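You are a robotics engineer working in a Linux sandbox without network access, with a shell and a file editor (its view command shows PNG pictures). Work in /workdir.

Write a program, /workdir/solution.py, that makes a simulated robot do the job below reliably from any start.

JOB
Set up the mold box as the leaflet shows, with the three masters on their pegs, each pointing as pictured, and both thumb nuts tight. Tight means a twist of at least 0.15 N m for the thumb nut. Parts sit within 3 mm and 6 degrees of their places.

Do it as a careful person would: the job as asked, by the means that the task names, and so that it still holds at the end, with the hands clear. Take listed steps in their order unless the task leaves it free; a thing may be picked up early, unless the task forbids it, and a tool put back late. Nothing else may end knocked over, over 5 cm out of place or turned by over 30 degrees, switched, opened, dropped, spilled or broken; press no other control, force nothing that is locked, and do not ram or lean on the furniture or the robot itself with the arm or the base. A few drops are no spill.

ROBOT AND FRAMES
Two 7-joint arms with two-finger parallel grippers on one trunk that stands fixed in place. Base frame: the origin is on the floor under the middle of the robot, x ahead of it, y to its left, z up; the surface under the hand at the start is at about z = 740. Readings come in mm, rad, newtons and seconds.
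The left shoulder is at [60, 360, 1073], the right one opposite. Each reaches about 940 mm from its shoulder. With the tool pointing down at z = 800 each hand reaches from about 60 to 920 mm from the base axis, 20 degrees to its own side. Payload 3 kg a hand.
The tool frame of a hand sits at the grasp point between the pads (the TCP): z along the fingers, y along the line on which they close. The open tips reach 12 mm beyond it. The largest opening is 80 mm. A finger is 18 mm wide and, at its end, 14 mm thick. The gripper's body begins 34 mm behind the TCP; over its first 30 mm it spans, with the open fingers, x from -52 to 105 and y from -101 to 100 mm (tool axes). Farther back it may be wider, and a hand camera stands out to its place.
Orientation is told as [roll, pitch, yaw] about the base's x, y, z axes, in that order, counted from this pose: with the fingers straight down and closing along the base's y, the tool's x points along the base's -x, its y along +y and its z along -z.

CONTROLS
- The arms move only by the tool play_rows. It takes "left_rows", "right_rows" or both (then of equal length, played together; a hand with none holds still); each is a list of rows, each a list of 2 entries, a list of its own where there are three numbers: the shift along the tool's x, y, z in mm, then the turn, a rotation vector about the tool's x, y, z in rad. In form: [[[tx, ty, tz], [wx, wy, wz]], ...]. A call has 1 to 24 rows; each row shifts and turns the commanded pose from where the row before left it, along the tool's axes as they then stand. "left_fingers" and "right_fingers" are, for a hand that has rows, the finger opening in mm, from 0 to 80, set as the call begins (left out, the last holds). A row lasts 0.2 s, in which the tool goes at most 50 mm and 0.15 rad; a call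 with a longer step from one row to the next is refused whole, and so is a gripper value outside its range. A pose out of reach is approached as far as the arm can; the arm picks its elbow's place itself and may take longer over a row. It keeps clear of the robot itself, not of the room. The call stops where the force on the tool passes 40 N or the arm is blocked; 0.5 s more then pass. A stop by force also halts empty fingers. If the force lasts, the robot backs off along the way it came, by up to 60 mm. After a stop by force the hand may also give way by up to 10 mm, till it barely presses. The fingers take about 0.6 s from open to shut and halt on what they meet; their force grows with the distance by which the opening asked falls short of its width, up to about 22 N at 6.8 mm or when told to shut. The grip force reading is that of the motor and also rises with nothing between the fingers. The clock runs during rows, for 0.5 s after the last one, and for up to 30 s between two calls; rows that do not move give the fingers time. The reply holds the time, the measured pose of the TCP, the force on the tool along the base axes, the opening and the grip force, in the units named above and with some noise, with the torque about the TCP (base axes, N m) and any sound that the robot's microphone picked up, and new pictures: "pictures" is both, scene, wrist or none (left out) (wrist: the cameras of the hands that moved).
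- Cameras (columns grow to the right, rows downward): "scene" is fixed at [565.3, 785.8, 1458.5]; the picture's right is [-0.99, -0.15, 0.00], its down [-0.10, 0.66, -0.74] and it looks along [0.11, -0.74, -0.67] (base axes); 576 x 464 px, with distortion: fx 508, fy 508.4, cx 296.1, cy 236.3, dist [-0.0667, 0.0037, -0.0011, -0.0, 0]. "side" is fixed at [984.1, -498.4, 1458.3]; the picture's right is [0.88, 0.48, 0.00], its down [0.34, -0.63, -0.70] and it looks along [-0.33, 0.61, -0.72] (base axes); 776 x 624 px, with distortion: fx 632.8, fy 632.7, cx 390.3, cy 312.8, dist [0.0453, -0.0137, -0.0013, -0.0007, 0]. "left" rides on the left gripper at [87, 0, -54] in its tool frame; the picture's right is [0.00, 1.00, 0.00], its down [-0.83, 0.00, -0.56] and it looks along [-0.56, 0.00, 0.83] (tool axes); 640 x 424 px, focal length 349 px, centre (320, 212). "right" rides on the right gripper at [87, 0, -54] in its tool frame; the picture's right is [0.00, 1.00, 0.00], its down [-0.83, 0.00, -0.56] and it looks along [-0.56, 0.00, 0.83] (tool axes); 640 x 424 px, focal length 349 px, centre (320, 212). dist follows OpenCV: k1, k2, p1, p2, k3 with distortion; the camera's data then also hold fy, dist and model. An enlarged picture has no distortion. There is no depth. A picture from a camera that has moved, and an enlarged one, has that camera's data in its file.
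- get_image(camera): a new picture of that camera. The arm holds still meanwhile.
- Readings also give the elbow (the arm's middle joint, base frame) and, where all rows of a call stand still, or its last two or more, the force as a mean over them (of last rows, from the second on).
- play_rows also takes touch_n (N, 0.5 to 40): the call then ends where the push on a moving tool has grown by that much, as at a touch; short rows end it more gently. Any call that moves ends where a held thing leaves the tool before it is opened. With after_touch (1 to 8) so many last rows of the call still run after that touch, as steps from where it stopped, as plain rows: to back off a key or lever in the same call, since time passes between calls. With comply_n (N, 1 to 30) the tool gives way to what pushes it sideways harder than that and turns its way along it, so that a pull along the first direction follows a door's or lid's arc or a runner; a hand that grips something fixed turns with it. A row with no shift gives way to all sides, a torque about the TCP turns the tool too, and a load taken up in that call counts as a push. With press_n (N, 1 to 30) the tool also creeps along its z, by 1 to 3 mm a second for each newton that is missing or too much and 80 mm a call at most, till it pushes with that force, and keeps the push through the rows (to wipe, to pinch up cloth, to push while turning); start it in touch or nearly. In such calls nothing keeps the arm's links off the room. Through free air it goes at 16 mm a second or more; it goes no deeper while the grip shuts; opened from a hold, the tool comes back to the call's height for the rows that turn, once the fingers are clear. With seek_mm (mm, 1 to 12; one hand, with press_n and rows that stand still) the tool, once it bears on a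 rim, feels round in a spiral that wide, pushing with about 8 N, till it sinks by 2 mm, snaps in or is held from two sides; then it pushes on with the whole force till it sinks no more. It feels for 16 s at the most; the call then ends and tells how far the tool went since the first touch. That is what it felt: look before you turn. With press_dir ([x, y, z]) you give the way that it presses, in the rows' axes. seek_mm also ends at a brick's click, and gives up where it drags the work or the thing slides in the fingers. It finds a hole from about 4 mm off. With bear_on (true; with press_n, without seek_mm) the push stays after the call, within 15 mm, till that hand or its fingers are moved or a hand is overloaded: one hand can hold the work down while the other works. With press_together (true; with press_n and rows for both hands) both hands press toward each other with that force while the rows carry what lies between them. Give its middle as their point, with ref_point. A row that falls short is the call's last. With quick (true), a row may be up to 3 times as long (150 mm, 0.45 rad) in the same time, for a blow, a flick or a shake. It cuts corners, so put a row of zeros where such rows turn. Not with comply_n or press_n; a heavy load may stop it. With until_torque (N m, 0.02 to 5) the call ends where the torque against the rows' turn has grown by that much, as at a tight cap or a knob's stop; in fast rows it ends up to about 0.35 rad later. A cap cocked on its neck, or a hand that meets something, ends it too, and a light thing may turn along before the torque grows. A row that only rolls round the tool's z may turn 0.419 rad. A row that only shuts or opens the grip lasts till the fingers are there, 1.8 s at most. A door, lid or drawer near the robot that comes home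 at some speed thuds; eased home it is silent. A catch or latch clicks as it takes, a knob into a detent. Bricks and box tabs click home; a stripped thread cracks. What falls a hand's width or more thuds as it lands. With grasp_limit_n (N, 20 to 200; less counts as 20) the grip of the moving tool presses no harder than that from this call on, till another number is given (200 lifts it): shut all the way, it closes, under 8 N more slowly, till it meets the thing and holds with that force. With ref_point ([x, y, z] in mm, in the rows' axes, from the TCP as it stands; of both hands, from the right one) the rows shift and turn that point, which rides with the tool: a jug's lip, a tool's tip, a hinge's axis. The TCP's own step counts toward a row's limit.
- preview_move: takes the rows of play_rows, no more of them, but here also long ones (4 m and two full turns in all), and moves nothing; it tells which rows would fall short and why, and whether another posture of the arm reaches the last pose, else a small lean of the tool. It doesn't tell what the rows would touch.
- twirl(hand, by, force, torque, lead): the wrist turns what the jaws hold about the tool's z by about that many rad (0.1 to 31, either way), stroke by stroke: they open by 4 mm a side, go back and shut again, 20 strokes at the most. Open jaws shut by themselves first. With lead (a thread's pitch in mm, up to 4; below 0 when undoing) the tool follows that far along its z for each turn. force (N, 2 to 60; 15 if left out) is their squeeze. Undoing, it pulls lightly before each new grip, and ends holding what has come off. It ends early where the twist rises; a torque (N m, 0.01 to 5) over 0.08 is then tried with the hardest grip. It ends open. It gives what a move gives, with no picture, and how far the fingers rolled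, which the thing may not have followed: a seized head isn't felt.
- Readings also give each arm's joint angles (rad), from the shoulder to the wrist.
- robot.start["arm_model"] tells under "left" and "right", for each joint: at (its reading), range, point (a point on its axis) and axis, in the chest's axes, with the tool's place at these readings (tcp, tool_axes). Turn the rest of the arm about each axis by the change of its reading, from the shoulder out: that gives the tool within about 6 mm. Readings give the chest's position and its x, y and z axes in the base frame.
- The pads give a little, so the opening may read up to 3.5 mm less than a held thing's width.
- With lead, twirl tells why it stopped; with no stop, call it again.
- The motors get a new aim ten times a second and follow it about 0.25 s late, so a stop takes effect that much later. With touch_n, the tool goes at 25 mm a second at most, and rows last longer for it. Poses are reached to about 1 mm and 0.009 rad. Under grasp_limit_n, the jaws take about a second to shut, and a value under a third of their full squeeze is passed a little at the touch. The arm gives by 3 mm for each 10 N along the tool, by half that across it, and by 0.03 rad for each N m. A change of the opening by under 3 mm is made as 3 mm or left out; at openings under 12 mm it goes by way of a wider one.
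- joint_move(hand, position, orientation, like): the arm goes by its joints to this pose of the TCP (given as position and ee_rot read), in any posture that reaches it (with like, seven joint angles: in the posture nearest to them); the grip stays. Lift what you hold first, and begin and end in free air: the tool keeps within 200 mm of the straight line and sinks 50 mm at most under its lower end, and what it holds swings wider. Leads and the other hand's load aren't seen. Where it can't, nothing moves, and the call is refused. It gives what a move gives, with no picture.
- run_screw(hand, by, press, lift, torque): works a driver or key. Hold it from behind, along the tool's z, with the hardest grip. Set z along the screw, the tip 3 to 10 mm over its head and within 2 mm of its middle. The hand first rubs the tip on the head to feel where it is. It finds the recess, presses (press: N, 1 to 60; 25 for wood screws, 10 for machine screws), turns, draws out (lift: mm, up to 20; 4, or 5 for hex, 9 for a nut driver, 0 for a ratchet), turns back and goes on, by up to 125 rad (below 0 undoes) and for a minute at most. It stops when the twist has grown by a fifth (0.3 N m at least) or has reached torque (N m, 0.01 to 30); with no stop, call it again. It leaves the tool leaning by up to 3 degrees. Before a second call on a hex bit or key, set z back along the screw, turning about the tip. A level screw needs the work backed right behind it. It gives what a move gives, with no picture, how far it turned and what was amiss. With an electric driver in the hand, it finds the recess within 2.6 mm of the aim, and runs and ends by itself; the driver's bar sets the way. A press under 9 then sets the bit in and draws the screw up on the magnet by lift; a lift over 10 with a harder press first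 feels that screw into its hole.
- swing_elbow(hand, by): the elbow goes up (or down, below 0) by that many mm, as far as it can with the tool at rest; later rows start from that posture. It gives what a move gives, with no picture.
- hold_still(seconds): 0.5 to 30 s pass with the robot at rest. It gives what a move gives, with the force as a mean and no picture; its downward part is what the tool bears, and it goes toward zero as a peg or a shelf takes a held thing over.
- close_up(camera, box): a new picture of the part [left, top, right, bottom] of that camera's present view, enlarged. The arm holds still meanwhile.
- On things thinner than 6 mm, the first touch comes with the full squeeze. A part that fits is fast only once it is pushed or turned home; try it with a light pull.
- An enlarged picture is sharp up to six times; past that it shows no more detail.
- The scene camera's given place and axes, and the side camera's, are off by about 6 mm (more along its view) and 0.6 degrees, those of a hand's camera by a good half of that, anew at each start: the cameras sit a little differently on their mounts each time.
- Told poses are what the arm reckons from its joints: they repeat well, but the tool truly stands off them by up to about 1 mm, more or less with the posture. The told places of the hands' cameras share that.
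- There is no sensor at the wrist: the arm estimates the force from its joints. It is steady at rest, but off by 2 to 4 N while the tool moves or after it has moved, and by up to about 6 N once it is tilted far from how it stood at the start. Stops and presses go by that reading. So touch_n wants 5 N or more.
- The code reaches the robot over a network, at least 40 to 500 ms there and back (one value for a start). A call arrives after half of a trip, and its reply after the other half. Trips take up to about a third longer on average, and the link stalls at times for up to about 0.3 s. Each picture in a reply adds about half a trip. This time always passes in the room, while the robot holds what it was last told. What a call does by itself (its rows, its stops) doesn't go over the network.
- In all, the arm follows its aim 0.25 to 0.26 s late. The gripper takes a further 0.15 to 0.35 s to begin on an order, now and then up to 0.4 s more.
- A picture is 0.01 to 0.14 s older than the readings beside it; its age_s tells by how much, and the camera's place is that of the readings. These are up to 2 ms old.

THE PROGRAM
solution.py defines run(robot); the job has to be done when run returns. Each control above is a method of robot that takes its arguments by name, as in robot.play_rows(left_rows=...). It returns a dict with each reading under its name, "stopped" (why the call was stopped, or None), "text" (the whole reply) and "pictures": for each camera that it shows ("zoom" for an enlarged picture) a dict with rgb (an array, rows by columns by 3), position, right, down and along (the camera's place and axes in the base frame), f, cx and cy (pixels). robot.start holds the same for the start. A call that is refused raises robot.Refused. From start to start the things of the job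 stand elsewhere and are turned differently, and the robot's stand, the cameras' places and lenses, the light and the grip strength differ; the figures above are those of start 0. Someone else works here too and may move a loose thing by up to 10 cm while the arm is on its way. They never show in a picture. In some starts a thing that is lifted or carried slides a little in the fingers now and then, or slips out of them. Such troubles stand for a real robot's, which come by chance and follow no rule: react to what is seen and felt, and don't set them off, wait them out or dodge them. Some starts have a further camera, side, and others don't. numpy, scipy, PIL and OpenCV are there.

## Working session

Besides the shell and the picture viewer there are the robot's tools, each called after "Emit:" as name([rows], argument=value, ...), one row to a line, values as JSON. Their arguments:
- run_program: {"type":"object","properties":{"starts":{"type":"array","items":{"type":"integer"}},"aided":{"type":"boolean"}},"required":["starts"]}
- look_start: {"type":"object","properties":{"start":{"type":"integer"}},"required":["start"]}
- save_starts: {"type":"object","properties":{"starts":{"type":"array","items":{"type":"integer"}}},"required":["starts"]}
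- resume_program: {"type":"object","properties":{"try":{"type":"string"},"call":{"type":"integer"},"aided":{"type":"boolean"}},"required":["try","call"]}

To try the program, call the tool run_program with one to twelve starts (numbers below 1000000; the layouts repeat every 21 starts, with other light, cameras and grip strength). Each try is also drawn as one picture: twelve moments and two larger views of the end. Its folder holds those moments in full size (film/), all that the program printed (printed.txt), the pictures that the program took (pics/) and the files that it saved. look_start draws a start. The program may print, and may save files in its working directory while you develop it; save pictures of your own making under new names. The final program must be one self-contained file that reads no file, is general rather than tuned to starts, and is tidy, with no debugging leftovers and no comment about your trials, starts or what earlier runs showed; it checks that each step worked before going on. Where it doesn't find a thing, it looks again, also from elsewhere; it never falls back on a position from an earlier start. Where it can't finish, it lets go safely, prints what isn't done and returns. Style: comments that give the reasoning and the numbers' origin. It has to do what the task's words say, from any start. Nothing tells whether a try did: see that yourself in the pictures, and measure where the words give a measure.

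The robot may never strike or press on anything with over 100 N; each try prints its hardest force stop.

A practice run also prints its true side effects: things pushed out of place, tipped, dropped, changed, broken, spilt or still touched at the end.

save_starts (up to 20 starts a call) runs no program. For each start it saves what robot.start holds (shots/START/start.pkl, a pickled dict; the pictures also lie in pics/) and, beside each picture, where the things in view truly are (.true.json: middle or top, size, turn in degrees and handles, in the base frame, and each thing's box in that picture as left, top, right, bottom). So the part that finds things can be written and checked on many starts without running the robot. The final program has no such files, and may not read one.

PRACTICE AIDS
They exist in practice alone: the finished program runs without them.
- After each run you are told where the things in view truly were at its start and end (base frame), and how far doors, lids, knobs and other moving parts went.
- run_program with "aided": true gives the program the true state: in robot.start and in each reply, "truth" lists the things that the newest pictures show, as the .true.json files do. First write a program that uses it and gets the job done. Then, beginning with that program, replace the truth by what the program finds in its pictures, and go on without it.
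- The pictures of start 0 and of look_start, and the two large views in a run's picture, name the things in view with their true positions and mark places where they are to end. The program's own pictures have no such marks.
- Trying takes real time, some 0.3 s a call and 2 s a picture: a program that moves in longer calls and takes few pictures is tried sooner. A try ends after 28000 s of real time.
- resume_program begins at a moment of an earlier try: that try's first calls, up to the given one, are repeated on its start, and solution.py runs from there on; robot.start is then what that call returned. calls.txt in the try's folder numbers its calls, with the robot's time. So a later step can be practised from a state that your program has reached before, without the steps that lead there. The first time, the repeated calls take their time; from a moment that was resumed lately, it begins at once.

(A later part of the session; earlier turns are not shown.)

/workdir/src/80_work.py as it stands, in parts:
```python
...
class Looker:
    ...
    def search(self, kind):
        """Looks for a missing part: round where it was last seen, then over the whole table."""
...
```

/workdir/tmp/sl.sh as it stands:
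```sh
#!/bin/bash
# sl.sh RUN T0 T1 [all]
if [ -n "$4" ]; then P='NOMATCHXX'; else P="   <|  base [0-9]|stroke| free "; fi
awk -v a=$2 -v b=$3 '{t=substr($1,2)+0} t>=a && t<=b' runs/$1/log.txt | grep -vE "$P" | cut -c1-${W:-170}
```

```bash
cd /workdir && for r in 8 9 11 15 16; do echo == $r; grep -E "TROUBLE|confirm" runs/016_start$r/log.txt | cut -c1-150; done
```

```text
== 8
[120]   confirm star 20 0.91 0.67/62 (0.1 0.1 -0.0 | -1.1 0.9 0.0) true-est [0.3, -0.6, -0.1] dyaw -1 tilt 0
[172]   confirm heart 26 1.00 0.84/85 (0.0 0.7 0.4 | -0.5 0.5 -1.2) true-est [-1.4, 0.7, 0.3] dyaw 179 tilt 0
[210]   confirm drop 32 1.00 0.76/50 (-0.1 0.7 -0.3 | -0.1 -1.0 -0.7) true-est [0.8, 0.2, -0.1] dyaw 0 tilt 0
[253] TROUBLE the short wall doesn't go in 
[270]   confirm short wall 40 0.99 0.74/97 (0.1 -0.1 0.3 | -0.1 -0.2 -0.2) true-est [-0.3, -0.6, -0.0] dyaw -180 tilt 0
[303]   confirm short wall 46 0.97 0.55/97 (-0.1 -0.1 0.5 | -0.2 -0.1 0.2) true-est [-0.7, -0.4, 0.0] dyaw -180 tilt 0
[345]   confirm long wall 52 1.00 0.29/85 (-0.3 0.1 0.2 | 0.3 -0.2 0.0) true-est [0.7, 0.1, -0.1] dyaw -180 tilt 0
[380]   confirm long wall 58 1.00 0.29/92 (-0.2 -0.2 0.2 | -0.4 -0.3 0.0) true-est [-0.0, -0.7, -0.3] dyaw -180 tilt 0
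[417]   confirm clamp bar 64 0.80 0.83/138 (-0.2 0.2 1.2 | 0.2 -0.3 -0.0) true-est [-0.5, 0.8, 0.4] dyaw 0 tilt 0
[450]   confirm clamp bar 70 0.83 0.83/138 (-0.1 -0.4 1.2 | 0.1 -0.5 -0.1) true-est [-1.1, 1.4, 0.5] dyaw 0 tilt 0
[611]   confirm thumb nut 77 0.85 0.67/64 (0.2 0.3 0.6 | 0.2 0.4 0.1) true-est [-1.3, 0.4, 0.9] dyaw 130 tilt 0
[840]   confirm thumb nut 87 0.88 0.73/64 (-0.5 0.3 0.4 | 0.6 -0.9 -0.2) true-est [-0.6, 0.6, 0.3] dyaw 178 tilt 0
== 9
[137]   confirm star 23 0.97 0.74/62 (0.3 -0.3 -0.1 | -0.1 0.7 -0.3) true-est [0.3, -0.3, -0.0] dyaw 0 tilt 0
[172]   confirm heart 29 1.00 0.82/68 (-0.2 0.9 0.2 | 0.1 -0.6 -0.4) true-est [0.4, 0.1, 0.1] dyaw 179 tilt 0
[179] TROUBLE the drop is not where it was 
[223]   confirm drop 40 1.00 0.75/50 (0.5 -0.0 -0.0 | 0.1 0.0 0.3) true-est [-0.6, -0.2, 0.1] dyaw 0 tilt 0
[263]   confirm short wall 46 0.84 0.52/124 (0.1 -0.0 0.2 | 0.0 -0.2 0.0) true-est [-1.1, 0.0, 0.4] dyaw -180 tilt 0
[309]   confirm short wall 52 0.99 0.71/124 (-0.1 -0.1 0.1 | -0.1 -0.1 0.0) true-est [0.6, -0.2, 0.5] dyaw -180 tilt 0
[355]   confirm long wall 58 1.00 0.29/98 (1.2 0.1 2.4 | -0.6 -1.3 0.1) true-est [-0.7, -1.1, -0.1] dyaw -180 tilt 0
[355] TROUBLE the long wall is not in its seat 
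[438]   confirm long wall 67 1.00 0.29/154 (-0.2 -0.0 -0.0 | -0.5 -0.1 -0.1) true-est [-0.7, -0.2, 0.1] dyaw -180 tilt 1
[483]   confirm long wall 73 0.99 0.29/146 (0.3 0.0 0.3 | -0.0 0.2 0.0) true-est [-0.0, -0.5, 0.2] dyaw -180 tilt 0
[524]   confirm clamp bar 79 0.62 0.58/124 (0.3 0.3 5.2 | 0.1 6.0 0.6) true-est [-0.1, -0.7, 0.4] dyaw -180 tilt 0
[524] TROUBLE the clamp bar is not in its seat 
[575]   confirm clamp bar 85 0.80 0.77/138 (0.2 -0.6 1.5 | -0.1 0.6 -0.1) true-est [1.4, -0.4, 0.8] dyaw -180 tilt 0
[662]   confirm clamp bar 94 0.91 0.83/138 (-0.6 0.4 0.1 | -0.2 -0.1 -0.3) true-est [0.4, -0.3, 0.5] dyaw 179 tilt 0
[853]   confirm thumb nut 101 0.94 0.76/64 (0.4 -0.3 0.5 | -0.6 -0.6 -0.1) true-est [-0.1, -0.6, 1.2] dyaw -160 tilt 0
[1069]   confirm thumb nut 111 0.87 0.72/64 (0.0 -0.1 0.9 | -0.5 0.4 0.0) true-est [0.4, 0.4, 1.0] dyaw 150 tilt 0
== 11
[151]   confirm star 27 0.93 0.76/65 (0.1 -0.5 0.3 | -0.1 2.0 -0.0) true-est [0.7, 0.0, -0.4] dyaw 1 tilt 0
[196]   confirm heart 33 0.98 0.70/65 (0.2 0.1 -0.3 | -1.1 -0.8 -0.9) true-est [-0.1, -1.5, -0.4] dyaw 179 tilt 0
[239]   confirm drop 39 0.97 0.74/53 (-0.2 0.4 0.3 | -0.8 2.1 1.8) true-est [-0.8, 0.6, -0.2] dyaw 2 tilt 0
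[286]   confirm short wall 45 0.89 0.75/97 (0.3 -0.1 0.4 | 0.1 -0.6 0.2) true-est [0.2, -0.3, -0.2] dyaw -180 tilt 0
[329]   confirm short wall 51 0.94 0.56/96 (0.2 -0.7 -0.3 | -0.8 -1.3 0.1) true-est [1.6, -0.9, 3.9] dyaw -180 tilt 4
[365]   confirm long wall 57 0.98 0.28/105 (0.9 -0.8 -0.2 | -2.6 0.2 -0.1) true-est [0.1, 1.3, 3.6] dyaw -180 tilt 3
[407] TROUBLE the long wall doesn't go in 
[428]   confirm long wall 65 0.97 0.29/146 (-0.1 0.0 0.4 | -0.0 -0.4 0.0) true-est [0.0, 0.2, -0.3] dyaw -180 tilt 0
[462]   confirm clamp bar 71 0.88 0.83/138 (0.6 0.2 0.7 | 0.1 0.4 -0.3) true-est [1.1, -0.0, 0.4] dyaw 179 tilt 0
[500]   confirm clamp bar 77 0.79 0.77/138 (2.0 1.1 3.7 | 2.7 -2.8 0.6) true-est [-0.6, -1.2, 0.2] dyaw -180 tilt 0
[500] TROUBLE the clamp bar is not in its seat 
[535]   confirm clamp bar 83 0.80 0.64/138 (-1.1 -0.5 0.6 | 1.7 -1.1 -0.5) true-est [1.0, -0.3, 0.4] dyaw 0 tilt 0
[694]   confirm thumb nut 90 0.83 0.69/64 (-0.2 0.0 1.0 | 0.3 0.9 -0.8) true-est [0.3, 0.4, 0.3] dyaw 111 tilt 0
[902]   confirm thumb nut 97 0.86 0.67/64 (-0.0 -0.3 1.0 | 0.4 0.3 1.6) true-est [0.3, -0.3, 0.9] dyaw 5 tilt 0
== 15
[115]   confirm star 20 0.92 0.78/59 (0.2 -0.3 -0.3 | 0.1 0.3 0.1) true-est [-0.1, 1.0, 0.1] dyaw 1 tilt 0
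[145]   confirm heart 26 1.00 0.78/59 (0.6 0.5 -0.2 | -0.6 -0.5 0.3) true-est [-0.7, 0.2, -0.0] dyaw -179 tilt 0
[178]   confirm drop 32 0.97 0.77/52 (0.3 0.1 -0.5 | 0.4 -2.2 -0.5) true-est [0.7, 1.1, -0.0] dyaw 1 tilt 0
[217]   confirm short wall 38 0.71 0.46/124 (0.4 -0.1 -0.0 | -0.0 -0.1 -0.1) true-est [0.5, 0.7, 0.1] dyaw 180 tilt 0
[272]   confirm short wall 44 0.95 0.46/125 (0.3 0.1 -0.0 | 0.1 -0.0 -0.3) true-est [-0.8, 0.0, 0.3] dyaw 180 tilt 0
[309]   confirm long wall 50 1.00 0.23/146 (-0.0 -0.0 -0.1 | 0.0 -0.3 -0.0) true-est [-0.9, -0.6, -0.4] dyaw 180 tilt 0
[357]   confirm long wall 56 1.00 0.29/146 (0.1 0.0 -0.0 | -0.0 -0.1 0.1) true-est [-0.3, 0.4, -0.1] dyaw 180 tilt 0
[390]   confirm clamp bar 62 0.74 0.81/136 (0.4 -0.4 -0.3 | 0.2 0.2 -0.2) true-est [0.0, 0.3, 0.3] dyaw -0 tilt 0
[431]   confirm clamp bar 68 0.94 0.83/138 (0.0 0.6 1.4 | 0.1 0.4 0.1) true-est [1.0, 1.1, 0.7] dyaw -0 tilt 0
[614]   confirm thumb nut 75 0.65 0.79/64 (0.4 -0.0 0.5 | -0.7 0.2 -0.2) true-est [0.8, 0.8, 0.3] dyaw 68 tilt 0
[843]   confirm thumb nut 85 0.99 0.70/64 (0.1 -0.2 0.7 | 0.2 0.2 0.2) true-est [-1.1, 1.0, 1.0] dyaw -158 tilt 0
== 16
[108]   confirm star 20 0.92 0.57/30 (0.4 -0.5 -0.0 | -0.2 -0.0 -0.1) true-est [0.5, 0.3, -0.3] dyaw 0 tilt 0
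[144]   confirm heart 26 0.99 0.67/71 (1.3 0.1 2.2 | 0.0 0.0 0.5) true-est [0.3, -0.1, 0.0] dyaw -180 tilt 0
[144] TROUBLE the heart is not in its seat 
[172]   confirm heart 32 0.99 0.74/71 (-0.2 -0.0 0.5 | -0.1 0.6 -0.2) true-est [0.3, 0.7, 0.0] dyaw -180 tilt 0
[236]   confirm drop 41 1.00 0.76/50 (0.1 0.3 -0.5 | -0.1 -1.6 0.4) true-est [0.3, 0.3, -0.2] dyaw 0 tilt 0
[290] TROUBLE the left arm stopped: it fell short 
[294]   confirm short wall 48 0.98 0.88/114 (-4.3 0.1 3.7 | -3.8 4.0 -0.1) true-est [-2.5, -1.7, 4.1] dyaw 180 tilt 6
[294] TROUBLE the short wall is not in its seat 
[310] TROUBLE the short wall slipped out of the fingers 
[342]   confirm short wall 57 0.70 0.36/98 (0.0 1.1 5.5 | -3.2 -0.9 0.0) true-est [-1.3, 0.0, 0.1] dyaw 180 tilt 5
[342] TROUBLE the short wall is not in its seat 
[374]   confirm short wall 63 1.00 0.56/118 (-0.0 -0.0 -0.1 | 0.0 -0.0 -0.0) true-est [0.1, -0.2, 0.1] dyaw 180 tilt 0
[420]   confirm short wall 72 1.00 0.68/124 (0.3 0.0 -0.2 | 0.1 -0.1 0.1) true-est [0.4, 0.8, -0.1] dyaw 180 tilt 0
[454]   confirm long wall 78 0.99 0.29/146 (0.1 0.0 0.2 | -0.1 -0.3 -0.1) true-est [-0.8, 0.1, 0.0] dyaw 180 tilt 0
[498]   confirm long wall 84 1.00 0.29/146 (-0.2 -0.0 0.1 | 0.0 -0.3 0.1) true-est [0.4, 0.5, 0.1] dyaw 180 tilt 0
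[529]   confirm clamp bar 90 0.77 0.81/124 (-0.7 0.0 1.1 | -0.0 0.6 0.1) true-est [0.8, 0.7, 0.7] dyaw 180 tilt 0
[567]   confirm clamp bar 96 0.86 0.83/138 (-0.3 -0.4 0.3 | 0.1 -0.0 -0.9) true-est [-1.4, 1.0, -0.4] dyaw 179 tilt 0
[768]   confirm thumb nut 103 0.89 0.74/64 (-0.1 -0.1 0.5 | 0.0 0.5 0.6) true-est [-0.8, 0.3, 0.6] dyaw -132 tilt 0
[980]   confirm thumb nut 110 0.92 0.74/64 (-0.2 0.2 0.9 | -0.3 0.1 -0.4) true-est [-1.2, -0.2, 1.2] dyaw -126 tilt 0
```

```bash
cd /workdir && W=175 tmp/sl.sh 016_start11 286 430 | grep -v "   at "; echo; W=175 tmp/sl.sh 016_start16 236 262 all| grep -v "   at "
```

```text
[286]   confirm short wall 45 0.89 0.75/97 (0.3 -0.1 0.4 | 0.1 -0.6 0.2) true-est [0.2, -0.3, -0.2] dyaw -180 tilt 0
[286] STEP short wall (-56.0 0.0 -8.0 | -0.0 -0.0 -90.0)
[286]  grasp short wall left cost 0.0 grip (20.0 0.0 46.0 | 0.0 0.0 180.0) open 25
[292]   locate short wall [46, 47] 0.97 0.74/220 (732.2 439.9 745.2 | 0.1 -0.2 90.0) true-est [-0.2, 0.2, -0.2] dyaw 180 tilt 0
[298]   load 48 0.98 0.55/66 (0.2 0.3 -0.1 | 0.4 -0.3 0.3) w 4.3 true-est [0.1, 0.8, -0.1] dyaw 180 tilt 0
[308]   load 49 0.89 0.59/74 (-0.1 -0.2 -0.0 | -0.3 0.1 0.1) w 4.3 true-est [0.2, 0.4, -0.8] dyaw -180 tilt 0
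[309]   load 50 0.89 0.59/74 (-0.0 0.0 -0.0 | -0.0 -0.0 -0.1) w 4.3 true-est [-0.3, -0.0, 0.3] dyaw 180 tilt 1
[310]   hover (0.1 0.3 0.1 | 0.1 -0.1 -0.1)
[312]   down 8 3.4 [0.9 0.9 0.8]
[314]   down 14 3.4 [ 1.  -0.3 -0.2]
[323]   sought 2.9 [-2.3 -3.2  0.4]
[325]   down 14 2.9 [-3.2 -0.4  0.8]
[325]   in (-1.2 -1.3 3.0 | 1.1 0.3 -0.1) [-3.2 -0.4  0.8]
[329]   confirm short wall 51 0.94 0.56/96 (0.2 -0.7 -0.3 | -0.8 -1.3 0.1) true-est [1.6, -0.9, 3.9] dyaw -180 tilt 4
[329] STEP long wall (-0.0 -36.0 -8.0 | 0.0 0.0 180.0)
[329]  grasp long wall left cost 0.0 grip (20.0 0.0 46.0 | 0.0 0.0 180.0) open 25
[335]   locate long wall [52, 53] 0.98 0.79/264 (678.3 439.6 744.7 | -0.0 -0.1 90.0) true-est [-0.3, 0.4, 0.3] dyaw 180 tilt 0
[342]   load 54 0.99 0.29/71 (-0.3 0.3 0.0 | 0.4 0.1 0.0) w 4.3 true-est [0.0, 1.1, 0.3] dyaw -180 tilt 0
[349]   load 55 1.00 0.29/74 (0.4 -0.3 -1.0 | -0.5 -0.3 -0.0) w 4.3 true-est [0.5, 0.8, 1.4] dyaw -180 tilt 0
[351]   load 56 1.00 0.29/74 (-0.0 -0.1 -0.2 | -0.1 0.0 -0.0) w 4.3 true-est [0.0, 1.2, 1.4] dyaw -180 tilt 0
[353]   hover (0.3 -0.4 0.6 | -0.1 0.0 -0.1)
[358]   down 8 7.2 [-1.9  0.4  0.3]
[360]   down 14 0.9 [-2.4  2.9  7.6]
[360]   in (1.3 -0.3 1.0 | -0.1 0.3 0.1) [-2.4  2.9  7.6]
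[365]   confirm long wall 57 0.98 0.28/105 (0.9 -0.8 -0.2 | -2.6 0.2 -0.1) true-est [0.1, 1.3, 3.6] dyaw -180 tilt 3
[365] STEP long wall (0.0 36.0 -8.0 | 0.0 0.0 0.0)
[365]  grasp long wall left cost 0.0 grip (20.0 0.0 46.0 | 0.0 0.0 180.0) open 25
[371]   locate long wall [58, 59] 0.99 0.72/264 (786.6 439.7 745.1 | -0.6 -0.7 90.1) true-est [-0.3, 0.3, -0.1] dyaw 180 tilt 0
[378]   load 60 1.00 0.29/67 (-0.8 0.4 0.2 | 0.5 0.6 0.2) w 4.3 true-est [-0.1, 1.1, -0.4] dyaw 180 tilt 1
[386]   load 61 0.98 0.29/71 (0.8 -0.4 -1.4 | -0.5 -0.8 0.2) w 4.3 true-est [0.4, 0.8, 0.6] dyaw 180 tilt 1
[387]   load 62 0.99 0.29/71 (-0.0 -0.1 -0.2 | -0.2 0.0 0.0) w 4.3 true-est [0.7, 0.8, 1.5] dyaw 180 tilt 0
[390]   hover (-0.5 0.2 0.2 | 0.1 0.2 -0.0)
[393]   down 8 31.5 [-1.4  1.7 -1. ]
[395]   down 14 27.9 [-1.3  3.5  1. ]
[397]   down 14 26.9 [-1.9  4.2  1.9]
[398]   down 14 25.9 [0.5 4.  2.3]
[400]   down 14 25.1 [0.5 3.5 0.3]
[404]   sought 13.0 [0.1 0.1 1.2]
[407] TROUBLE the long wall doesn't go in 
[407]   load 63 0.99 0.29/62 (-3.1 0.1 0.7 | 0.0 3.9 -0.1) w 4.3 true-est [1.0, 0.8, 2.8] dyaw 180 tilt 4
[408]   load 64 0.98 0.29/62 (-0.0 -0.0 -0.1 | -0.0 0.1 0.0) w 4.3 true-est [0.3, 0.8, 2.5] dyaw -180 tilt 1
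[409]   hover (-0.2 -0.0 0.3 | -0.1 0.1 -0.1)
[416]   down 8 4.4 [-0.2 -0.2  1.7]
[418]   down 14 2.7 [-5.3 -1.5  9.3]
[419]   down 14 1.8 [-3.3 -3.3  0.7]
[424]   sought -3.4 [-0.3 -0.2  0. ]
[424]   in (-0.3 0.1 -3.3 | -0.8 0.2 -0.1) [-0.3 -0.2  0. ]
[428]   confirm long wall 65 0.97 0.29/146 (-0.1 0.0 0.4 | -0.0 -0.4 0.0) true-est [0.0, 0.2, -0.3] dyaw -180 tilt 0
[428] STEP clamp bar (75.0 0.0 40.0 | 0.0 0.0 90.0)
[428]  grasp clamp bar left cost 4.7 grip (-2.5 0.0 16.5 | -0.0 -12.0 -0.0) open 60

[236]   base 41 0.99/647 (-0.3 -0.1 0.0 | -0.0 -0.0 -0.1) true-est [-0.1, -0.4, -0.7] dyaw 0 tilt 0
[236]   confirm drop 41 1.00 0.76/50 (0.1 0.3 -0.5 | -0.1 -1.6 0.4) true-est [0.3, 0.3, -0.2] dyaw 0 tilt 0
[236] STEP short wall (56.0 0.0 -8.0 | 0.0 0.0 90.0)
[236]  grasp short wall left cost 0.0 grip (20.0 0.0 46.0 | 0.0 0.0 180.0) open 25
[245]   locate short wall [42, 43] 0.99 0.84/222 (624.2 440.1 745.6 | 0.0 -0.2 90.1) true-est [-0.1, 0.0, -0.6] dyaw 180 tilt 0
[252]   load 44 0.98 0.58/54 (1.0 0.1 -0.4 | -0.0 -0.8 -0.2) w 4.3 true-est [-0.0, -1.2, -0.3] dyaw -180 tilt 0
[259]   load 45 1.00 0.52/60 (-1.5 -0.1 1.0 | -0.1 1.6 0.1) w 4.3 true-est [0.2, -0.6, -1.7] dyaw -180 tilt 1
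[259]   base 45 0.97/561 (-0.0 -0.4 -0.2 | -0.0 -0.0 -0.1) true-est [-0.0, -0.0, -0.6] dyaw 0 tilt 0
[260]   load 46 1.00 0.54/60 (-0.1 -0.0 -0.0 | -0.0 -0.0 -0.0) w 4.3 true-est [-0.1, -0.8, -1.2] dyaw -180 tilt 0
[260]   base 46 0.95/484 (0.1 -0.1 -0.1 | -0.1 -0.1 0.1) true-est [-0.0, 0.1, -0.5] dyaw 0 tilt 0
[262]   hover (-1.1 0.4 0.2 | 0.2 0.2 -0.1)
```

```bash
cd /workdir && W=175 tmp/sl.sh 016_start8 210 270 | grep -v "   at "; W=175 tmp/sl.sh 016_start16 300 345 | grep -v "   at "; grep -n "GROOVE\|WALL" src/40_parts.py | head -40
```

```text
[210]   confirm drop 32 1.00 0.76/50 (-0.1 0.7 -0.3 | -0.1 -1.0 -0.7) true-est [0.8, 0.2, -0.1] dyaw 0 tilt 0
[210] STEP short wall (56.0 0.0 -8.0 | 0.0 0.0 90.0)
[210]  grasp short wall left cost 0.0 grip (20.0 0.0 46.0 | 0.0 0.0 180.0) open 25
[220]   locate short wall [33, 34] 0.99 0.59/190 (624.1 390.1 745.0 | -0.1 -0.0 90.0) true-est [-0.0, -0.1, 0.0] dyaw 180 tilt 0
[226]   load 35 0.95 0.60/45 (0.8 -0.2 -0.3 | -0.6 -1.1 -0.1) w 4.1 true-est [0.6, -0.8, 0.5] dyaw -180 tilt 1
[234]   load 36 1.00 0.54/75 (-0.7 0.1 0.6 | 0.3 0.8 0.0) w 4.1 true-est [-0.0, -0.8, 0.0] dyaw 180 tilt 1
[235]   load 37 0.99 0.58/76 (0.1 0.1 -0.2 | 0.1 -0.1 0.1) w 4.1 true-est [0.1, -1.1, 0.2] dyaw 180 tilt 0
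[237]   hover (-0.6 -0.0 0.3 | -0.2 0.3 -0.0)
[239]   down 8 11.0 [ 0.8 -0.2  0.9]
[250]   sought 4.3 [-0.1  1.5  1.6]
[252]   down 14 4.3 [-1.3  1.1  0.5]
[253] TROUBLE the short wall doesn't go in 
[255]   load 38 0.98 0.41/84 (3.2 0.4 -5.1 | 0.6 -3.7 -0.2) w 4.0 true-est [-0.1, 0.2, -0.5] dyaw -180 tilt 4
[256]   load 39 0.99 0.54/84 (0.4 -0.0 -0.6 | -0.0 -0.5 0.0) w 4.0 true-est [-0.2, -0.6, 0.2] dyaw -180 tilt 0
[258]   hover (0.7 -0.3 -0.2 | -0.1 0.2 0.2)
[260]   down 8 8.4 [-0.8  1.   2.1]
[262]   down 14 8.4 [-0.5 -0.4  0.3]
[266]   sought 0.2 [-0.3  0.8  2.3]
[266]   in (-1.2 -0.3 0.2 | -0.6 0.2 -0.2) [-0.3  0.8  2.3]
[270]   confirm short wall 40 0.99 0.74/97 (0.1 -0.1 0.3 | -0.1 -0.2 -0.2) true-est [-0.3, -0.6, -0.0] dyaw -180 tilt 0
[270] STEP short wall (-56.0 0.0 -8.0 | -0.0 -0.0 -90.0)
[270]  grasp short wall left cost 0.0 grip (20.0 0.0 46.0 | 0.0 0.0 180.0) open 25
[300]   locate short wall [49, 50] 0.99 0.90/192 (732.1 439.8 745.6 | -0.0 -0.3 90.1) true-est [-0.1, 0.3, -0.6] dyaw 180 tilt 0
[307]   load 51 0.98 0.62/53 (1.2 -0.2 -0.4 | -0.4 -0.7 -0.2) w 4.3 true-est [0.2, -1.1, -0.3] dyaw 180 tilt 1
[310] TROUBLE the short wall slipped out of the fingers 
[310]  grasp short wall left cost 1.0 grip (28.9 -0.0 44.1 | 37.4 -0.0 176.1) open 25
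[316]   locate short wall [52, 53] 0.97 0.91/205 (641.0 164.6 752.9 | -6.5 0.6 77.0) true-est [0.3, 0.3, -0.8] dyaw -180 tilt 6
[322]   load 54 0.79 0.44/34 (0.3 -0.6 -0.0 | -0.6 -0.4 0.3) w 4.3 true-est [-0.1, -0.2, -0.6] dyaw 180 tilt 7
[327]   load 55 0.90 0.50/42 (-0.6 0.1 -0.3 | 0.2 0.6 0.0) w 4.3 true-est [0.6, -0.4, -0.0] dyaw 180 tilt 1
[329]   load 56 0.88 0.50/42 (-0.1 0.0 -0.0 | 0.0 0.0 -0.0) w 4.3 true-est [-0.1, -0.6, -0.5] dyaw 180 tilt 0
[330]   hover (0.0 0.3 0.4 | -0.2 0.2 -0.4)
[332]   down 8 8.3 [-0.3  1.5  0.8]
[333]   down 14 8.1 [-1.3 -0.8  2.5]
[337]   sought 0.4 [-1.  -0.8  3. ]
[337]   in (-1.6 -0.7 0.5 | -0.1 0.2 -0.0) [-1.  -0.8  3. ]
[342]   confirm short wall 57 0.70 0.36/98 (0.0 1.1 5.5 | -3.2 -0.9 0.0) true-est [-1.3, 0.0, 0.1] dyaw 180 tilt 5
[342] TROUBLE the short wall is not in its seat 
[342]  grasp short wall left cost 1.0 grip (28.9 -0.0 44.1 | 37.4 -0.0 176.1) open 25
9:SHORT_WALL_X, LONG_WALL_Y, GROOVE_DEPTH = 56.0, 36.0, 8.0
10:WALL_HEIGHT, WALL_THICKNESS = 48.0, 5.0
11:WALL_TOP = WALL_HEIGHT - GROOVE_DEPTH
12:BAR_TOP = WALL_TOP + 9.5
29:    x, y, w = SHORT_WALL_X, LONG_WALL_Y, 2.9  # half a groove's width at its rim
140:                 [(length / 2, 0), (length / 2, WALL_HEIGHT)]]
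142:        half = (half * (1, -1) + (0, WALL_HEIGHT))[::-1]
143:    prism = Prism(mirrored(half), -WALL_THICKNESS / 2, WALL_THICKNESS / 2, UPRIGHT)
175:SHORT_WALL = wall("short wall", "white", 110, LONG_WALL_Y, True)
176:LONG_WALL = wall("long wall", "teal", 180, SHORT_WALL_X, False)
177:WALLS = (SHORT_WALL, LONG_WALL)
```

```bash
cd /workdir && sed -n 1,60p src/40_parts.py; sed -n 128,160p src/40_parts.py; cat src/05_dbg.py
```

```text
# ---------------------------------------------------------------------------
# The things of the job. All sizes are measured in rectified hand-camera pictures.
# ---------------------------------------------------------------------------

# The base's frame lies in the middle of its top face: x along its length, FRONT at -y.
BASE_TOP = TABLE_Z + 16
PEG_PITCH, PEG_HEIGHT = 34.0, 6.3
STUD_X, STUD_HEIGHT = 75.0, 63.0
SHORT_WALL_X, LONG_WALL_Y, GROOVE_DEPTH = 56.0, 36.0, 8.0
WALL_HEIGHT, WALL_THICKNESS = 48.0, 5.0
WALL_TOP = WALL_HEIGHT - GROOVE_DEPTH
BAR_TOP = WALL_TOP + 9.5
TRIANGLE = np.array([(-42, -49), (-36, -60.5), (-30, -49)])
# A prism drawn in x and z: its outline's y becomes z, its height runs along -y.
UPRIGHT = pose(axes=turn((math.pi / 2, 0, 0)))


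def mirrored(half):
    """A closed outline from its right half, given from the bottom up."""
    half = np.asarray(half, float)
    return np.r_[half, (half * (-1, 1))[::-1][half[::-1, 0] > 0]]


def block(x0, x1, y0, y1, z0, z1):
    return Prism(rectangle(min(x0, x1), max(x0, x1), min(y0, y1), max(y0, y1)), z0, z1)


def base_shape():
    x, y, w = SHORT_WALL_X, LONG_WALL_Y, 2.9  # half a groove's width at its rim
    quarter = np.array([(x + w, y - w), (90.6, y - w), (90.6, y + w), (x + w, y + w),
                        (x + w, 55.6), (x - w, 55.6), (x - w, y + w)])
    rims = [rectangle(w - x, x - w, w - y, y - w), mirrored(np.r_[(quarter * (1, -1))[::-1], quarter])]
    pegs = [k * PEG_PITCH for k in (-1, 0, 1)]
    prisms = [block(-102, 102, -68, 68, -16, 0)]
    prisms += [Prism(arc(3.0, (u, 0), count=16), 0, STUD_HEIGHT - 1) for u in (-STUD_X, STUD_X)]
    prisms += [block(u - 2.9, u + 2.9, -2.9, 2.9, 0, PEG_HEIGHT - 1.2) for u in pegs]
    marks = [marking(rim, 0, 3) for rim in rims] + [marking(TRIANGLE, 0, 1.5)]
    marks += [marking(rectangle(u - 2, u + 2, -2, 2), PEG_HEIGHT, 2) for u in pegs]
    return Shape(prisms, 3, None, marks, edged=3)


BASE = base_shape()
# The rack's and the board's frames lie on the table under their middles.
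RACK = Shape([block(-105, 105, -105, 105, 0, 14)], 4, "wood")
RACK_SLOTS = (-81, -27, 27, 81)  # short, long, short, long wall; they stand 5 mm up
BOARD = Shape([block(-105, 105, -90, 90, 0, 8)]
              + [block(20, 100, v - 3.8, v + 3.8, 8, 16) for v in (-25, 25)]
              + [Prism(arc(2.5, (-15, v), count=12), 8, 16) for v in (-35, 35)], 4, "wood", edged=1)
# The leaflet's frame lies under the middle of its foot, x to the reader's right. The
# A3 sheet leans back 30 degrees; its drawing "from above" is at 0.451 of full size.
SHEET = pose((0, 0, 5), turn((60 * DEG, 0, 0)))
DRAWING, DRAWING_SCALE = SHEET @ pose((150.5, 64, 0)), 0.451


def leaflet_shape():
    edge = marking(rectangle(-102, 102, -68, 68) * DRAWING_SCALE, 0, 1.5)
    edge[:, :3] = apply(DRAWING, edge[:, :3])
    for k in (3, 6, 9):
        edge[:, k:k + 3] = edge[:, k:k + 3] @ SHEET[:3, :3].T
    return Shape([Prism(rectangle(-210, 210, 0, 297), -0.5, 0, SHEET)], 6, None, [edge])

def heart_outline():
    """The classic heart curve, 28 mm wide; the socket is 3.1 mm nearer the tip than its origin."""
    t = np.linspace(0, 2 * math.pi, 40, endpoint=False)
    y = 13 * np.cos(t) - 5 * np.cos(2 * t) - 2 * np.cos(3 * t) - np.cos(4 * t)
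    return np.c_[14 * np.sin(t) ** 3, -0.875 * y - 3.1]


def wall(name, colour, length, slot_x, slots_up):
    """Slots go half way through and are chamfered where they open."""
    slot = np.array([(2.85 + 2, 0), (2.85, 2.5), (2.85, 24)])
    half = np.r_[slot * (-1, 1) + (slot_x, 0), slot[::-1] + (slot_x, 0),
                 [(length / 2, 0), (length / 2, WALL_HEIGHT)]]
    if slots_up:
        half = (half * (1, -1) + (0, WALL_HEIGHT))[::-1]
    prism = Prism(mirrored(half), -WALL_THICKNESS / 2, WALL_THICKNESS / 2, UPRIGHT)
    ways = []
    for side in (-1, 1):
        # Held 20 mm off its middle, a wall lets the finger's root pass the stud beside it,
        # and the camera sees its near end.
        for x in (20,) if slots_up else (20, 35):
            ways += flank_jaws(90, (side * x, 0, 24), (22, 25), far_side=1.5)
        # A wall that lies flat can only be taken across its height.
        for face in (-1, 1):
            for x in (0, length / 2 - 30, length / 2 - 9):
                ways += jaws((0, 0, 1), (0, face, 0), (side * x, 0, 24), (6, 10.5))
    return Kind(name, colour, [prism], ways, 2.5, alike=[HALF_TURN])


def bar():
    """Its z = 0 is the underside of its body; the feet reach 4.5 mm lower."""
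    prism = Prism(mirrored([(39.5, 0), (42, -4.5), (52, -4.5), (52, 9.5)]), -10, 10, UPRIGHT)
    ways = []
import pickle, time, traceback  #DBG
def log(*a):  #DBG
    with open('log.txt', 'a') as fh: print(f'[{CLOCK[0]:.0f}]', *a, file=fh)  #DBG
CLOCK = [0]; SEEN = []  #DBG
def said(reply):  #DBG
    keys = ('clock', 'left_', 'right_', 'chest', 'left joints allow', 'right joints allow')  #DBG
    return ' | '.join(l for l in reply['text'].splitlines() if l.strip() and not l.startswith(keys))[:330]  #DBG
def keep(view, reply):  #DBG
    view.truth = reply.get('truth'); view.number = len(SEEN); SEEN.append(1)  #DBG
    d = {k: v for k, v in view.__dict__.items() if k not in ('rgb', 'cache')}  #DBG
    d['png'] = cv2.imencode('.jpg', view.rgb.astype(np.uint8), [1, 97, cv2.IMWRITE_JPEG_SAMPLING_FACTOR, cv2.IMWRITE_JPEG_SAMPLING_FACTOR_444])[1]  #DBG
    with open('views.pkl', 'ab') as fh: pickle.dump(d, fh)  #DBG
    return view  #DBG
def note(tag, view, **kw):  #DBG
    with open('notes.pkl', 'ab') as fh: pickle.dump(dict(tag=tag, number=view.number, **kw), fh)  #DBG
def fmt(p, ref=None):  #DBG
    d = difference(p, np.eye(4) if ref is None else ref)  #DBG
    return '(%.1f %.1f %.1f | %.1f %.1f %.1f)' % (*d[:3], *(d[3:] / DEG))  #DBG
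def versus(kind, place, view):  #DBG
    c = apply(place, kind.middle if kind is not BASE else (0, 0, 23.5))  #DBG
    T = [t for t in view.truth or [] if getattr(kind, 'name', 'base') in t['name']]  #DBG
    if not T: return ''  #DBG
    t = min(T, key=lambda t: np.linalg.norm(c - t['centre']))  #DBG
    return 'true-est %s dyaw %.0f tilt %s' % ((t['centre'] - c).round(1).tolist(), wrap(t['yaw'] * DEG - heading(place)) / DEG, t['tilt'])  #DBG
def score(robot):  #DBG
    T = robot.get_image(camera='scene').get('truth')  #DBG
    if not T: return  #DBG
    B = [t for t in T if 'base' in t['name']]  #DBG
    if not B: return log('SCORE no base')  #DBG
    back = inverse(pose((*B[0]['centre'][:2], BASE_TOP), about_z(B[0]['yaw'] * DEG))); bad = []; n = 0  #DBG
    want = {'heart': (34, 0, 8, 0, 360), 'star': (0, 0, 8, 0, 72), 'drop': (34, 2.2, 8, 0, 360), 'short': (56, 0, 16, 90, 180), 'long': (0, 36, 16, 0, 180), 'clamp': (75, 0, 42.5, 90, 180), 'thumb': (75, 0, 56.5, 0, 1)}  #DBG
    for t in T:  #DBG
        w = want.get(t['name'].split()[0])  #DBG
        if w:  #DBG
            n += 1; c = np.abs(apply(back, t['centre'])); a = wrap(t['yaw'] - B[0]['yaw'] - w[3], w[4])  #DBG
            if np.abs(c[:2] - w[:2]).max() > 2.6 or abs(c[2] - w[2]) > 1.1 or abs(a) > 5 or t['tilt'] > 3: bad.append((t['name'], (c - w[:3]).round(1).tolist(), a, t['tilt']))  #DBG
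    log('SCORE', 'BAD' if bad else 'ok', n, bad)  #DBG
```

```bash
cd /workdir && cat > tmp/downs.py <<'E'
import sys,glob,re
pref=sys.argv[1].split(','); want=sys.argv[2]
for f in sorted(sum([glob.glob(f'runs/{p}*/log.txt') for p in pref],[])):
    kind=None; cur=[]
    for l in open(f):
        if ' STEP ' in l: kind=l.split('STEP ')[1].split(' (')[0]
        if kind and want in kind:
            if ' hover ' in l: cur=[l.split(']')[0]+']']
            m=re.search(r' down (\d+) (\S+)',l)
            if m: cur.append(m.group(2))
            m=re.search(r' sought (\S+)',l)
            if m: cur.append('S'+m.group(1))
            if "doesn't go in" in l: print(f[5:-8],' '.join(cur),'FAIL'); cur=[]
            m=re.search(r' confirm .*(true-est.*)',l)
            if m and cur: print(f[5:-8],' '.join(cur),m.group(1)[8:]); cur=[]
            elif ' confirm ' in l and cur: print(f[5:-8],' '.join(cur)); cur=[]
E
python tmp/downs.py 008,009,010,011,012,016 short
```

```text
008_start12 [241] S(-1.5  [0.0, -0.1, -0.3] dyaw -180 tilt 0
008_start12 [275]  [-0.6, 0.2, -0.3] dyaw -180 tilt 0
008_start13 [371]  [-0.8, 0.7, -0.1] dyaw 180 tilt 0
008_start13 [402]  [-0.4, 1.1, 0.2] dyaw 180 tilt 0
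008_start18 [214] S(-2.1  [1.6, 1.2, 4.0] dyaw -180 tilt 4
008_start18 [245]  [-0.0, 0.2, 0.1] dyaw -180 tilt 0
008_start2 [285]  [0.4, -0.9, -0.0] dyaw -180 tilt 0
008_start2 [315]  [-0.0, 0.3, -0.0] dyaw -180 tilt 0
008_start5 [389]  [-0.0, -0.2, -1.2] dyaw 180 tilt 0
008_start5 [421]  [0.8, 0.0, -1.4] dyaw 180 tilt 0
010_start0 [268] 5.8 4.4 4.2 S-1.6  [0.2, -0.5, 0.8] dyaw -180 tilt 0
010_start0 [598] -1.0  [-0.1, -0.3, -0.1] dyaw 0 tilt 0
010_start1 [196] -0.5  [0.0, 1.1, -0.0] dyaw 180 tilt 0
010_start1 [226] 7.6 7.1 S-0.8  [1.0, 1.3, 0.0] dyaw 180 tilt 0
010_start14 [282] 0.9  [0.8, -1.1, 0.2] dyaw -180 tilt 0
010_start14 [318] 7.9 3.4 3.5 S3.5 3.4  [-2.0, -0.1, 4.3] dyaw 179 tilt 4
010_start17 [443] 0.6  [0.2, 0.7, -0.3] dyaw 180 tilt 0
010_start17 [472] 0.3  [0.0, 0.8, -0.4] dyaw 180 tilt 0
010_start3 [224] 3.3 3.0 S-1.0  [-0.2, 0.7, -0.3] dyaw -180 tilt 0
010_start3 [267] 3.3 3.3 S1.7 -0.7  [1.0, 0.9, -0.1] dyaw 180 tilt 0
010_start4 [256] 7.5 5.0 4.9 S-1.5  [-0.3, -1.6, -0.1] dyaw -180 tilt 0
010_start4 [298] 8.1 5.3 5.3 S-0.4  [0.0, -0.9, 0.0] dyaw -180 tilt 0
010_start7 [251] 2.8 2.6 S-0.5  [0.5, 0.1, 0.2] dyaw -180 tilt 0
010_start7 [302] 2.7 2.7 S-1.3  [0.3, -0.3, 0.3] dyaw 180 tilt 0
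016_start11 [263] 2.6 2.6 S-1.1  [0.2, -0.3, -0.2] dyaw -180 tilt 0
016_start11 [310] 3.4 3.4 S2.9 2.9  [1.6, -0.9, 3.9] dyaw -180 tilt 4
016_start15 [210] 1.5  [0.5, 0.7, 0.1] dyaw 180 tilt 0
016_start15 [245] 2.6 2.5 S-1.2  [-0.8, 0.0, 0.3] dyaw 180 tilt 0
016_start16 [262] 7.7 3.5 3.1 S2.4 2.4  [-2.5, -1.7, 4.1] dyaw 180 tilt 6
016_start16 [330] 8.3 8.1 S0.4  [-1.3, 0.0, 0.1] dyaw 180 tilt 5
016_start16 [362] 8.3 8.0 S0.2  [0.1, -0.2, 0.1] dyaw 180 tilt 0
016_start16 [412] 0.3  [0.4, 0.8, -0.1] dyaw 180 tilt 0
016_start19 [217] 1.6 1.1  [0.4, -0.9, 0.2] dyaw 180 tilt 0
016_start19 [247] 7.3 0.7  [0.9, -1.2, 0.0] dyaw 180 tilt 0
016_start8 [237] 11.0 S4.3 4.3 FAIL
016_start8 [258] 8.4 8.4 S0.2  [-0.3, -0.6, -0.0] dyaw -180 tilt 0
016_start8 [296] 0.9  [-0.7, -0.4, 0.0] dyaw -180 tilt 0
016_start9 [251] 7.9 7.8 S-0.2  [-1.1, 0.0, 0.4] dyaw -180 tilt 0
016_start9 [293] 7.9 5.2 5.2 S-0.6  [0.6, -0.2, 0.5] dyaw -180 tilt 0
```

```bash
cd /workdir && for k in long clamp star heart drop; do echo "== $k"; python tmp/downs.py 010,016 $k | sed 's/_start/_/; s/dyaw [-0-9]* //' | awk '{$2=""; print}' | paste - - | cut -c1-190; done; sed -n 60,94p src/10_geom.py
```

```text
== long
010_0  -0.7 [-0.4, -0.4, -0.2] tilt 0	010_0  5.0 3.9 4.0 S-1.1 [-0.4, -1.6, -0.0] tilt 1
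010_1  -0.3 [0.6, 1.6, 0.1] tilt 0	010_1  7.1 0.6 [0.7, 1.0, 0.0] tilt 0
010_14  24.1 20.2 17.4 16.0 15.3 S13.1 FAIL	010_14  25.2 24.5 S-2.1 [1.1, -1.0, 0.2] tilt 0
010_14  7.7 1.1 [1.0, -0.6, 0.2] tilt 0	010_17  -0.1 [-0.7, -0.1, -0.0] tilt 0
010_17  0.8 [-0.1, 0.2, 0.1] tilt 0	010_3  4.2 4.1 S-1.1 [1.3, -0.1, -0.5] tilt 0
010_3  1.2 [1.3, 0.5, 3.3] tilt 3	010_4  3.0 2.7 S-1.5 [0.9, -0.5, 0.1] tilt 0
010_4  7.0 3.8 2.8 2.7 S-1.0 [0.7, -0.3, -0.1] tilt 0	010_7  7.8 5.1 5.0 S-0.5 [-0.6, -0.4, -0.1] tilt 1
010_7  -0.9 [-0.1, 1.3, 0.2] tilt 0	016_11  7.2 0.9 [0.1, 1.3, 3.6] tilt 3
016_11  31.5 27.9 26.9 25.9 25.1 S13.0 FAIL	016_11  4.4 2.7 1.8 S-3.4 [0.0, 0.2, -0.3] tilt 0
016_15  -0.3 [-0.9, -0.6, -0.4] tilt 0	016_15  4.8 3.4 3.4 S-0.3 [-0.3, 0.4, -0.1] tilt 0
016_16  0.5 [-0.8, 0.1, 0.0] tilt 0	016_16  7.1 4.6 4.5 S-0.6 [0.4, 0.5, 0.1] tilt 0
016_19  -0.8 [0.6, -0.2, -0.3] tilt 0	016_19  7.6 7.5 S-0.7 [0.1, -1.0, -0.1] tilt 0
016_8  5.7 3.8 3.1 S-1.9 [0.7, 0.1, -0.1] tilt 0	016_8  1.2 [-0.0, -0.7, -0.3] tilt 0
016_9  5.7 2.9 2.9 S-2.4 [-0.7, -1.1, -0.1] tilt 0	016_9  7.8 5.7 5.6 S-0.2 [-0.7, -0.2, 0.1] tilt 1
016_9  4.9 4.8 S-0.6 [-0.0, -0.5, 0.2] tilt 0	
== clamp
010_0  1.2 [0.2, -0.5, 0.9] tilt 0	010_0  23.7 23.5 S1.5 [-0.0, 0.3, -0.6] tilt 0
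010_1  1.2 [0.9, 0.3, -0.2] tilt 0	010_1  0.6 [-5.0, -74.0, -18.7] tilt 41
010_1  1.3 [0.0, 0.0, 0.9] tilt 0	010_14  0.9 [1.3, -0.7, 1.0] tilt 0
010_14  0.5 [0.4, -1.0, 1.0] tilt 0	010_17  1.0 [-0.4, -0.8, 0.4] tilt 0
010_17  0.4 [0.7, -0.2, -1.2] tilt 0	010_3  1.6 1.0 [0.9, -1.4, 0.6] tilt 1
010_3  0.2 [0.7, -0.4, -0.2] tilt 0	010_4  0.7 [0.8, -0.4, 0.3] tilt 0
010_4  0.2 [0.5, 0.2, 0.3] tilt 0	010_7  0.8 [0.4, -0.4, 0.6] tilt 0
010_7  1.3 [0.2, 0.2, 0.4] tilt 0	016_11  0.8 [1.1, -0.0, 0.4] tilt 0
016_11  22.7 0.6 [-0.6, -1.2, 0.2] tilt 0	016_11  0.8 [1.0, -0.3, 0.4] tilt 0
016_15  0.6 [0.0, 0.3, 0.3] tilt 0	016_15  0.8 [1.0, 1.1, 0.7] tilt 0
016_16  0.2 [0.8, 0.7, 0.7] tilt 0	016_16  0.7 [-1.4, 1.0, -0.4] tilt 0
016_19  0.9 [1.1, -1.1, 0.4] tilt 0	016_19  0.8 [1.2, 1.0, 0.3] tilt 0
016_8  0.4 [-0.5, 0.8, 0.4] tilt 0	016_8  0.6 [-1.1, 1.4, 0.5] tilt 0
016_9  1.1 [-0.1, -0.7, 0.4] tilt 0	016_9  1.0 [1.4, -0.4, 0.8] tilt 0
016_9  0.5 [0.4, -0.3, 0.5] tilt 0	
== star
010_0  6.0 5.9 S-0.2 [-0.7, -1.1, 0.5] tilt 0	010_1  6.3 6.3 S0.1 [0.6, 1.4, -0.1] tilt 0
010_14  0.2 [1.2, -1.8, 0.2] tilt 0	010_16  -0.2 [0.3, 0.3, 0.0] tilt 0
010_17  10.0 S5.8 6.1 FAIL	010_17  0.4 [-0.0, -0.4, -0.0] tilt 0
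010_3  -0.3 [0.9, -1.0, -1.1] tilt 0	010_4  0.1 [0.5, -0.5, 0.1] tilt 0
010_7  -0.1 [0.2, 0.9, -0.1] tilt 0	016_11  -0.2 [0.7, 0.0, -0.4] tilt 0
016_15  6.0 0.1 [-0.1, 1.0, 0.1] tilt 0	016_16  -1.2 [0.5, 0.3, -0.3] tilt 0
016_19  4.9 4.9 S-0.3 [-0.4, -0.8, -0.5] tilt 0	016_8  6.4 5.2 5.0 S-0.0 [0.3, -0.6, -0.1] tilt 0
016_9  -0.4 [0.3, -0.3, -0.0] tilt 0	
== heart
010_0  6.4 5.6 S0.8 [0.2, 1.4, -1.3] tilt 0	010_1  0.4 [0.2, 1.1, -0.0] tilt 0
010_14  0.3 [1.3, -0.5, -0.1] tilt 0	010_16  0.4 [0.7, 0.0, -0.1] tilt 0
010_17  -0.4 [0.1, 0.5, -0.5] tilt 0	010_3  5.2 5.1 S0.2 [-0.4, -1.6, -0.6] tilt 0
010_4  -0.1 [-0.1, -0.5, 0.2] tilt 0	010_7  0.2 [1.5, -0.3, 0.2] tilt 0
016_11  4.6 4.5 S-0.4 [-0.1, -1.5, -0.4] tilt 0	016_15  0.2 [-0.7, 0.2, -0.0] tilt 0
016_16  0.6 [0.3, -0.1, 0.0] tilt 0	016_16  0.3 [0.3, 0.7, 0.0] tilt 0
016_19  0.7 [-0.2, -0.1, -0.1] tilt 0	016_8  5.6 5.2 S0.8 [-1.4, 0.7, 0.3] tilt 0
016_9  0.3 [0.4, 0.1, 0.1] tilt 0	
== drop
010_0  4.6 4.5 S-0.2 [0.5, 0.8, 0.2] tilt 0	010_1  -0.8 [-0.9, 0.0, -0.6] tilt 0
010_14  0.3 [0.2, 0.2, -1.1] tilt 0	010_17  0.4 [1.6, -0.6, 1.3] tilt 0
010_3  -0.0 [1.4, -1.5, -0.8] tilt 0	010_4  3.8 -0.8 [0.1, 0.6, -0.0] tilt 0
010_7  -0.1 [-0.4, 1.1, -0.0] tilt 0	016_11  0.1 [-0.8, 0.6, -0.2] tilt 0
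016_15  0.3 [0.7, 1.1, -0.0] tilt 0	016_16  0.5 [0.3, 0.3, -0.2] tilt 0
016_19  -0.5 [0.4, -1.2, -0.2] tilt 0	016_8  0.4 [0.8, 0.2, -0.1] tilt 0
016_9  -0.3 [-0.6, -0.2, 0.1] tilt 0	
    return v / np.maximum(np.linalg.norm(v, axis=-1, keepdims=True), 1e-12)


def wrap(angle, period=2 * math.pi):
    return (angle + period / 2) % period - period / 2


def heading(p):
    return math.atan2(p[1, 0], p[0, 0])


def tilt(p):
    """Angle between the pose's z and straight up."""
    return math.acos(np.clip(p[2, 2], -1, 1))


def swing(a, b):
    """The smallest rotation that takes the direction a to b."""
    axis = np.cross(a, b)
    if np.linalg.norm(axis) < 1e-9 and np.dot(a, b) < 0:
        return turn(math.pi * unit(np.cross(a, (0.6, 0.8, 0.01))))
    return turn(unit(axis) * math.atan2(np.linalg.norm(axis), np.dot(a, b)))


def apart(a, b):
    """Distance and angle between two poses."""
    return (np.linalg.norm(a[:3, 3] - b[:3, 3]),
            np.linalg.norm(turn_of(a[:3, :3].T @ b[:3, :3])))


def tool_axes(yaw, lean=0.0):
    """Fingers down; a positive lean about the closing line lifts the camera."""
    return about_z(yaw) @ DOWN @ turn((0, lean, 0))
```

```bash
cd /workdir && grep -h -A1 SHORT runs/*/log.txt | grep -v '^--' | cut -c1-260 | head -20; grep -h "   <" runs/01[0-6]*/log.txt | sed -E 's/^\[[0-9]+\] +< (left|right) //; s/-?[0-9]+(\.[0-9]+)?/N/g; s/(left|right)/H/g' | cut -c1-230 | sort | uniq -c | sort -rn | head -14
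```

```text
[342]    SHORT left (0.5 0.0 -6.4 | -0.2 -0.3 0.0) [ 0.215  0.747  0.234  1.742 -0.223  0.668 -0.895] 
[342]   down 14 3.4 [-3.9  8.6 13.2]
[268]    SHORT left (0.2 0.3 -6.1 | -0.2 -0.0 0.1) [ 0.183  0.62   0.101  1.955 -0.113  0.569 -1.443] 
[268]   down 14 3.1 [-2.5  3.3 14. ]
[290]    SHORT left (-0.7 -1.6 8.7 | 0.1 0.0 -0.2) [ 0.251  0.576  0.038  2.04  -0.216  0.457 -1.325] 
[290] TROUBLE the left arm stopped: it fell short 
[335]    SHORT left (-1.3 0.1 -6.8 | -0.1 0.6 0.1) [ 0.197  0.599  0.122  1.998 -0.119  0.524 -0.25 ] 
[335]   down 14 3.8 [ 2.2 -1.1 13.9]
[336]    SHORT left (-0.7 0.0 -6.1 | -0.1 -0.3 -0.1) [ 0.195  0.602  0.122  1.998 -0.117  0.513 -0.25 ] 
[336]   down 14 3.1 [-1.2  1.  23.5]
[343]    SHORT left (-1.5 0.1 -5.9 | -0.1 -0.1 0.1) [-0.061  0.913  0.297  1.442 -0.311  0.838 -1.051] 
[343]   down 14 2.9 [-1.6 -1.3  9.6]
    166 stopped in row N (H hand): the force on the tool changed by as much as was asked; the commanded pose now lies on the row's line, as far along as the tool got
     73 stopped in row N (H hand): the torque grew by the amount asked; the commanded pose is now the measured one
     39 the H tool went since the first touch: [N, N, N] | stopped in row N (H hand): it sank and bears again, or is held from two sides; the commanded pose is now the measured one
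     20 stops so far: N, the hardest at N N | stopped in row N (H hand): the force on the tool changed by as much as was asked; the commanded pose now lies on the row's line, as far along as the tool got
      8 stopped in row N (H hand): the held thing H the tool; the commanded pose is now the measured one
      6 stops so far: N, the hardest at N N | stopped in row N (H hand): the torque grew by the amount asked; the commanded pose is now the measured one
      5 the H tool went since the first touch: [N, N, N] | stops so far: N, the hardest at N N | stopped in row N (H hand): it sank and bears again, or is held from two sides; the commanded pose is now the measured one
      4 the H tool went since the first touch: [N, N, N]
      1 stops so far: N, the hardest at N N | stopped in row N (H hand): the force on the tool passed its limit at N N (the readings are from after the stop); the commanded pose is now the measured one
      1 heard: thud | stopped in row N (H hand): the held thing H the tool; the commanded pose is now the measured one
```

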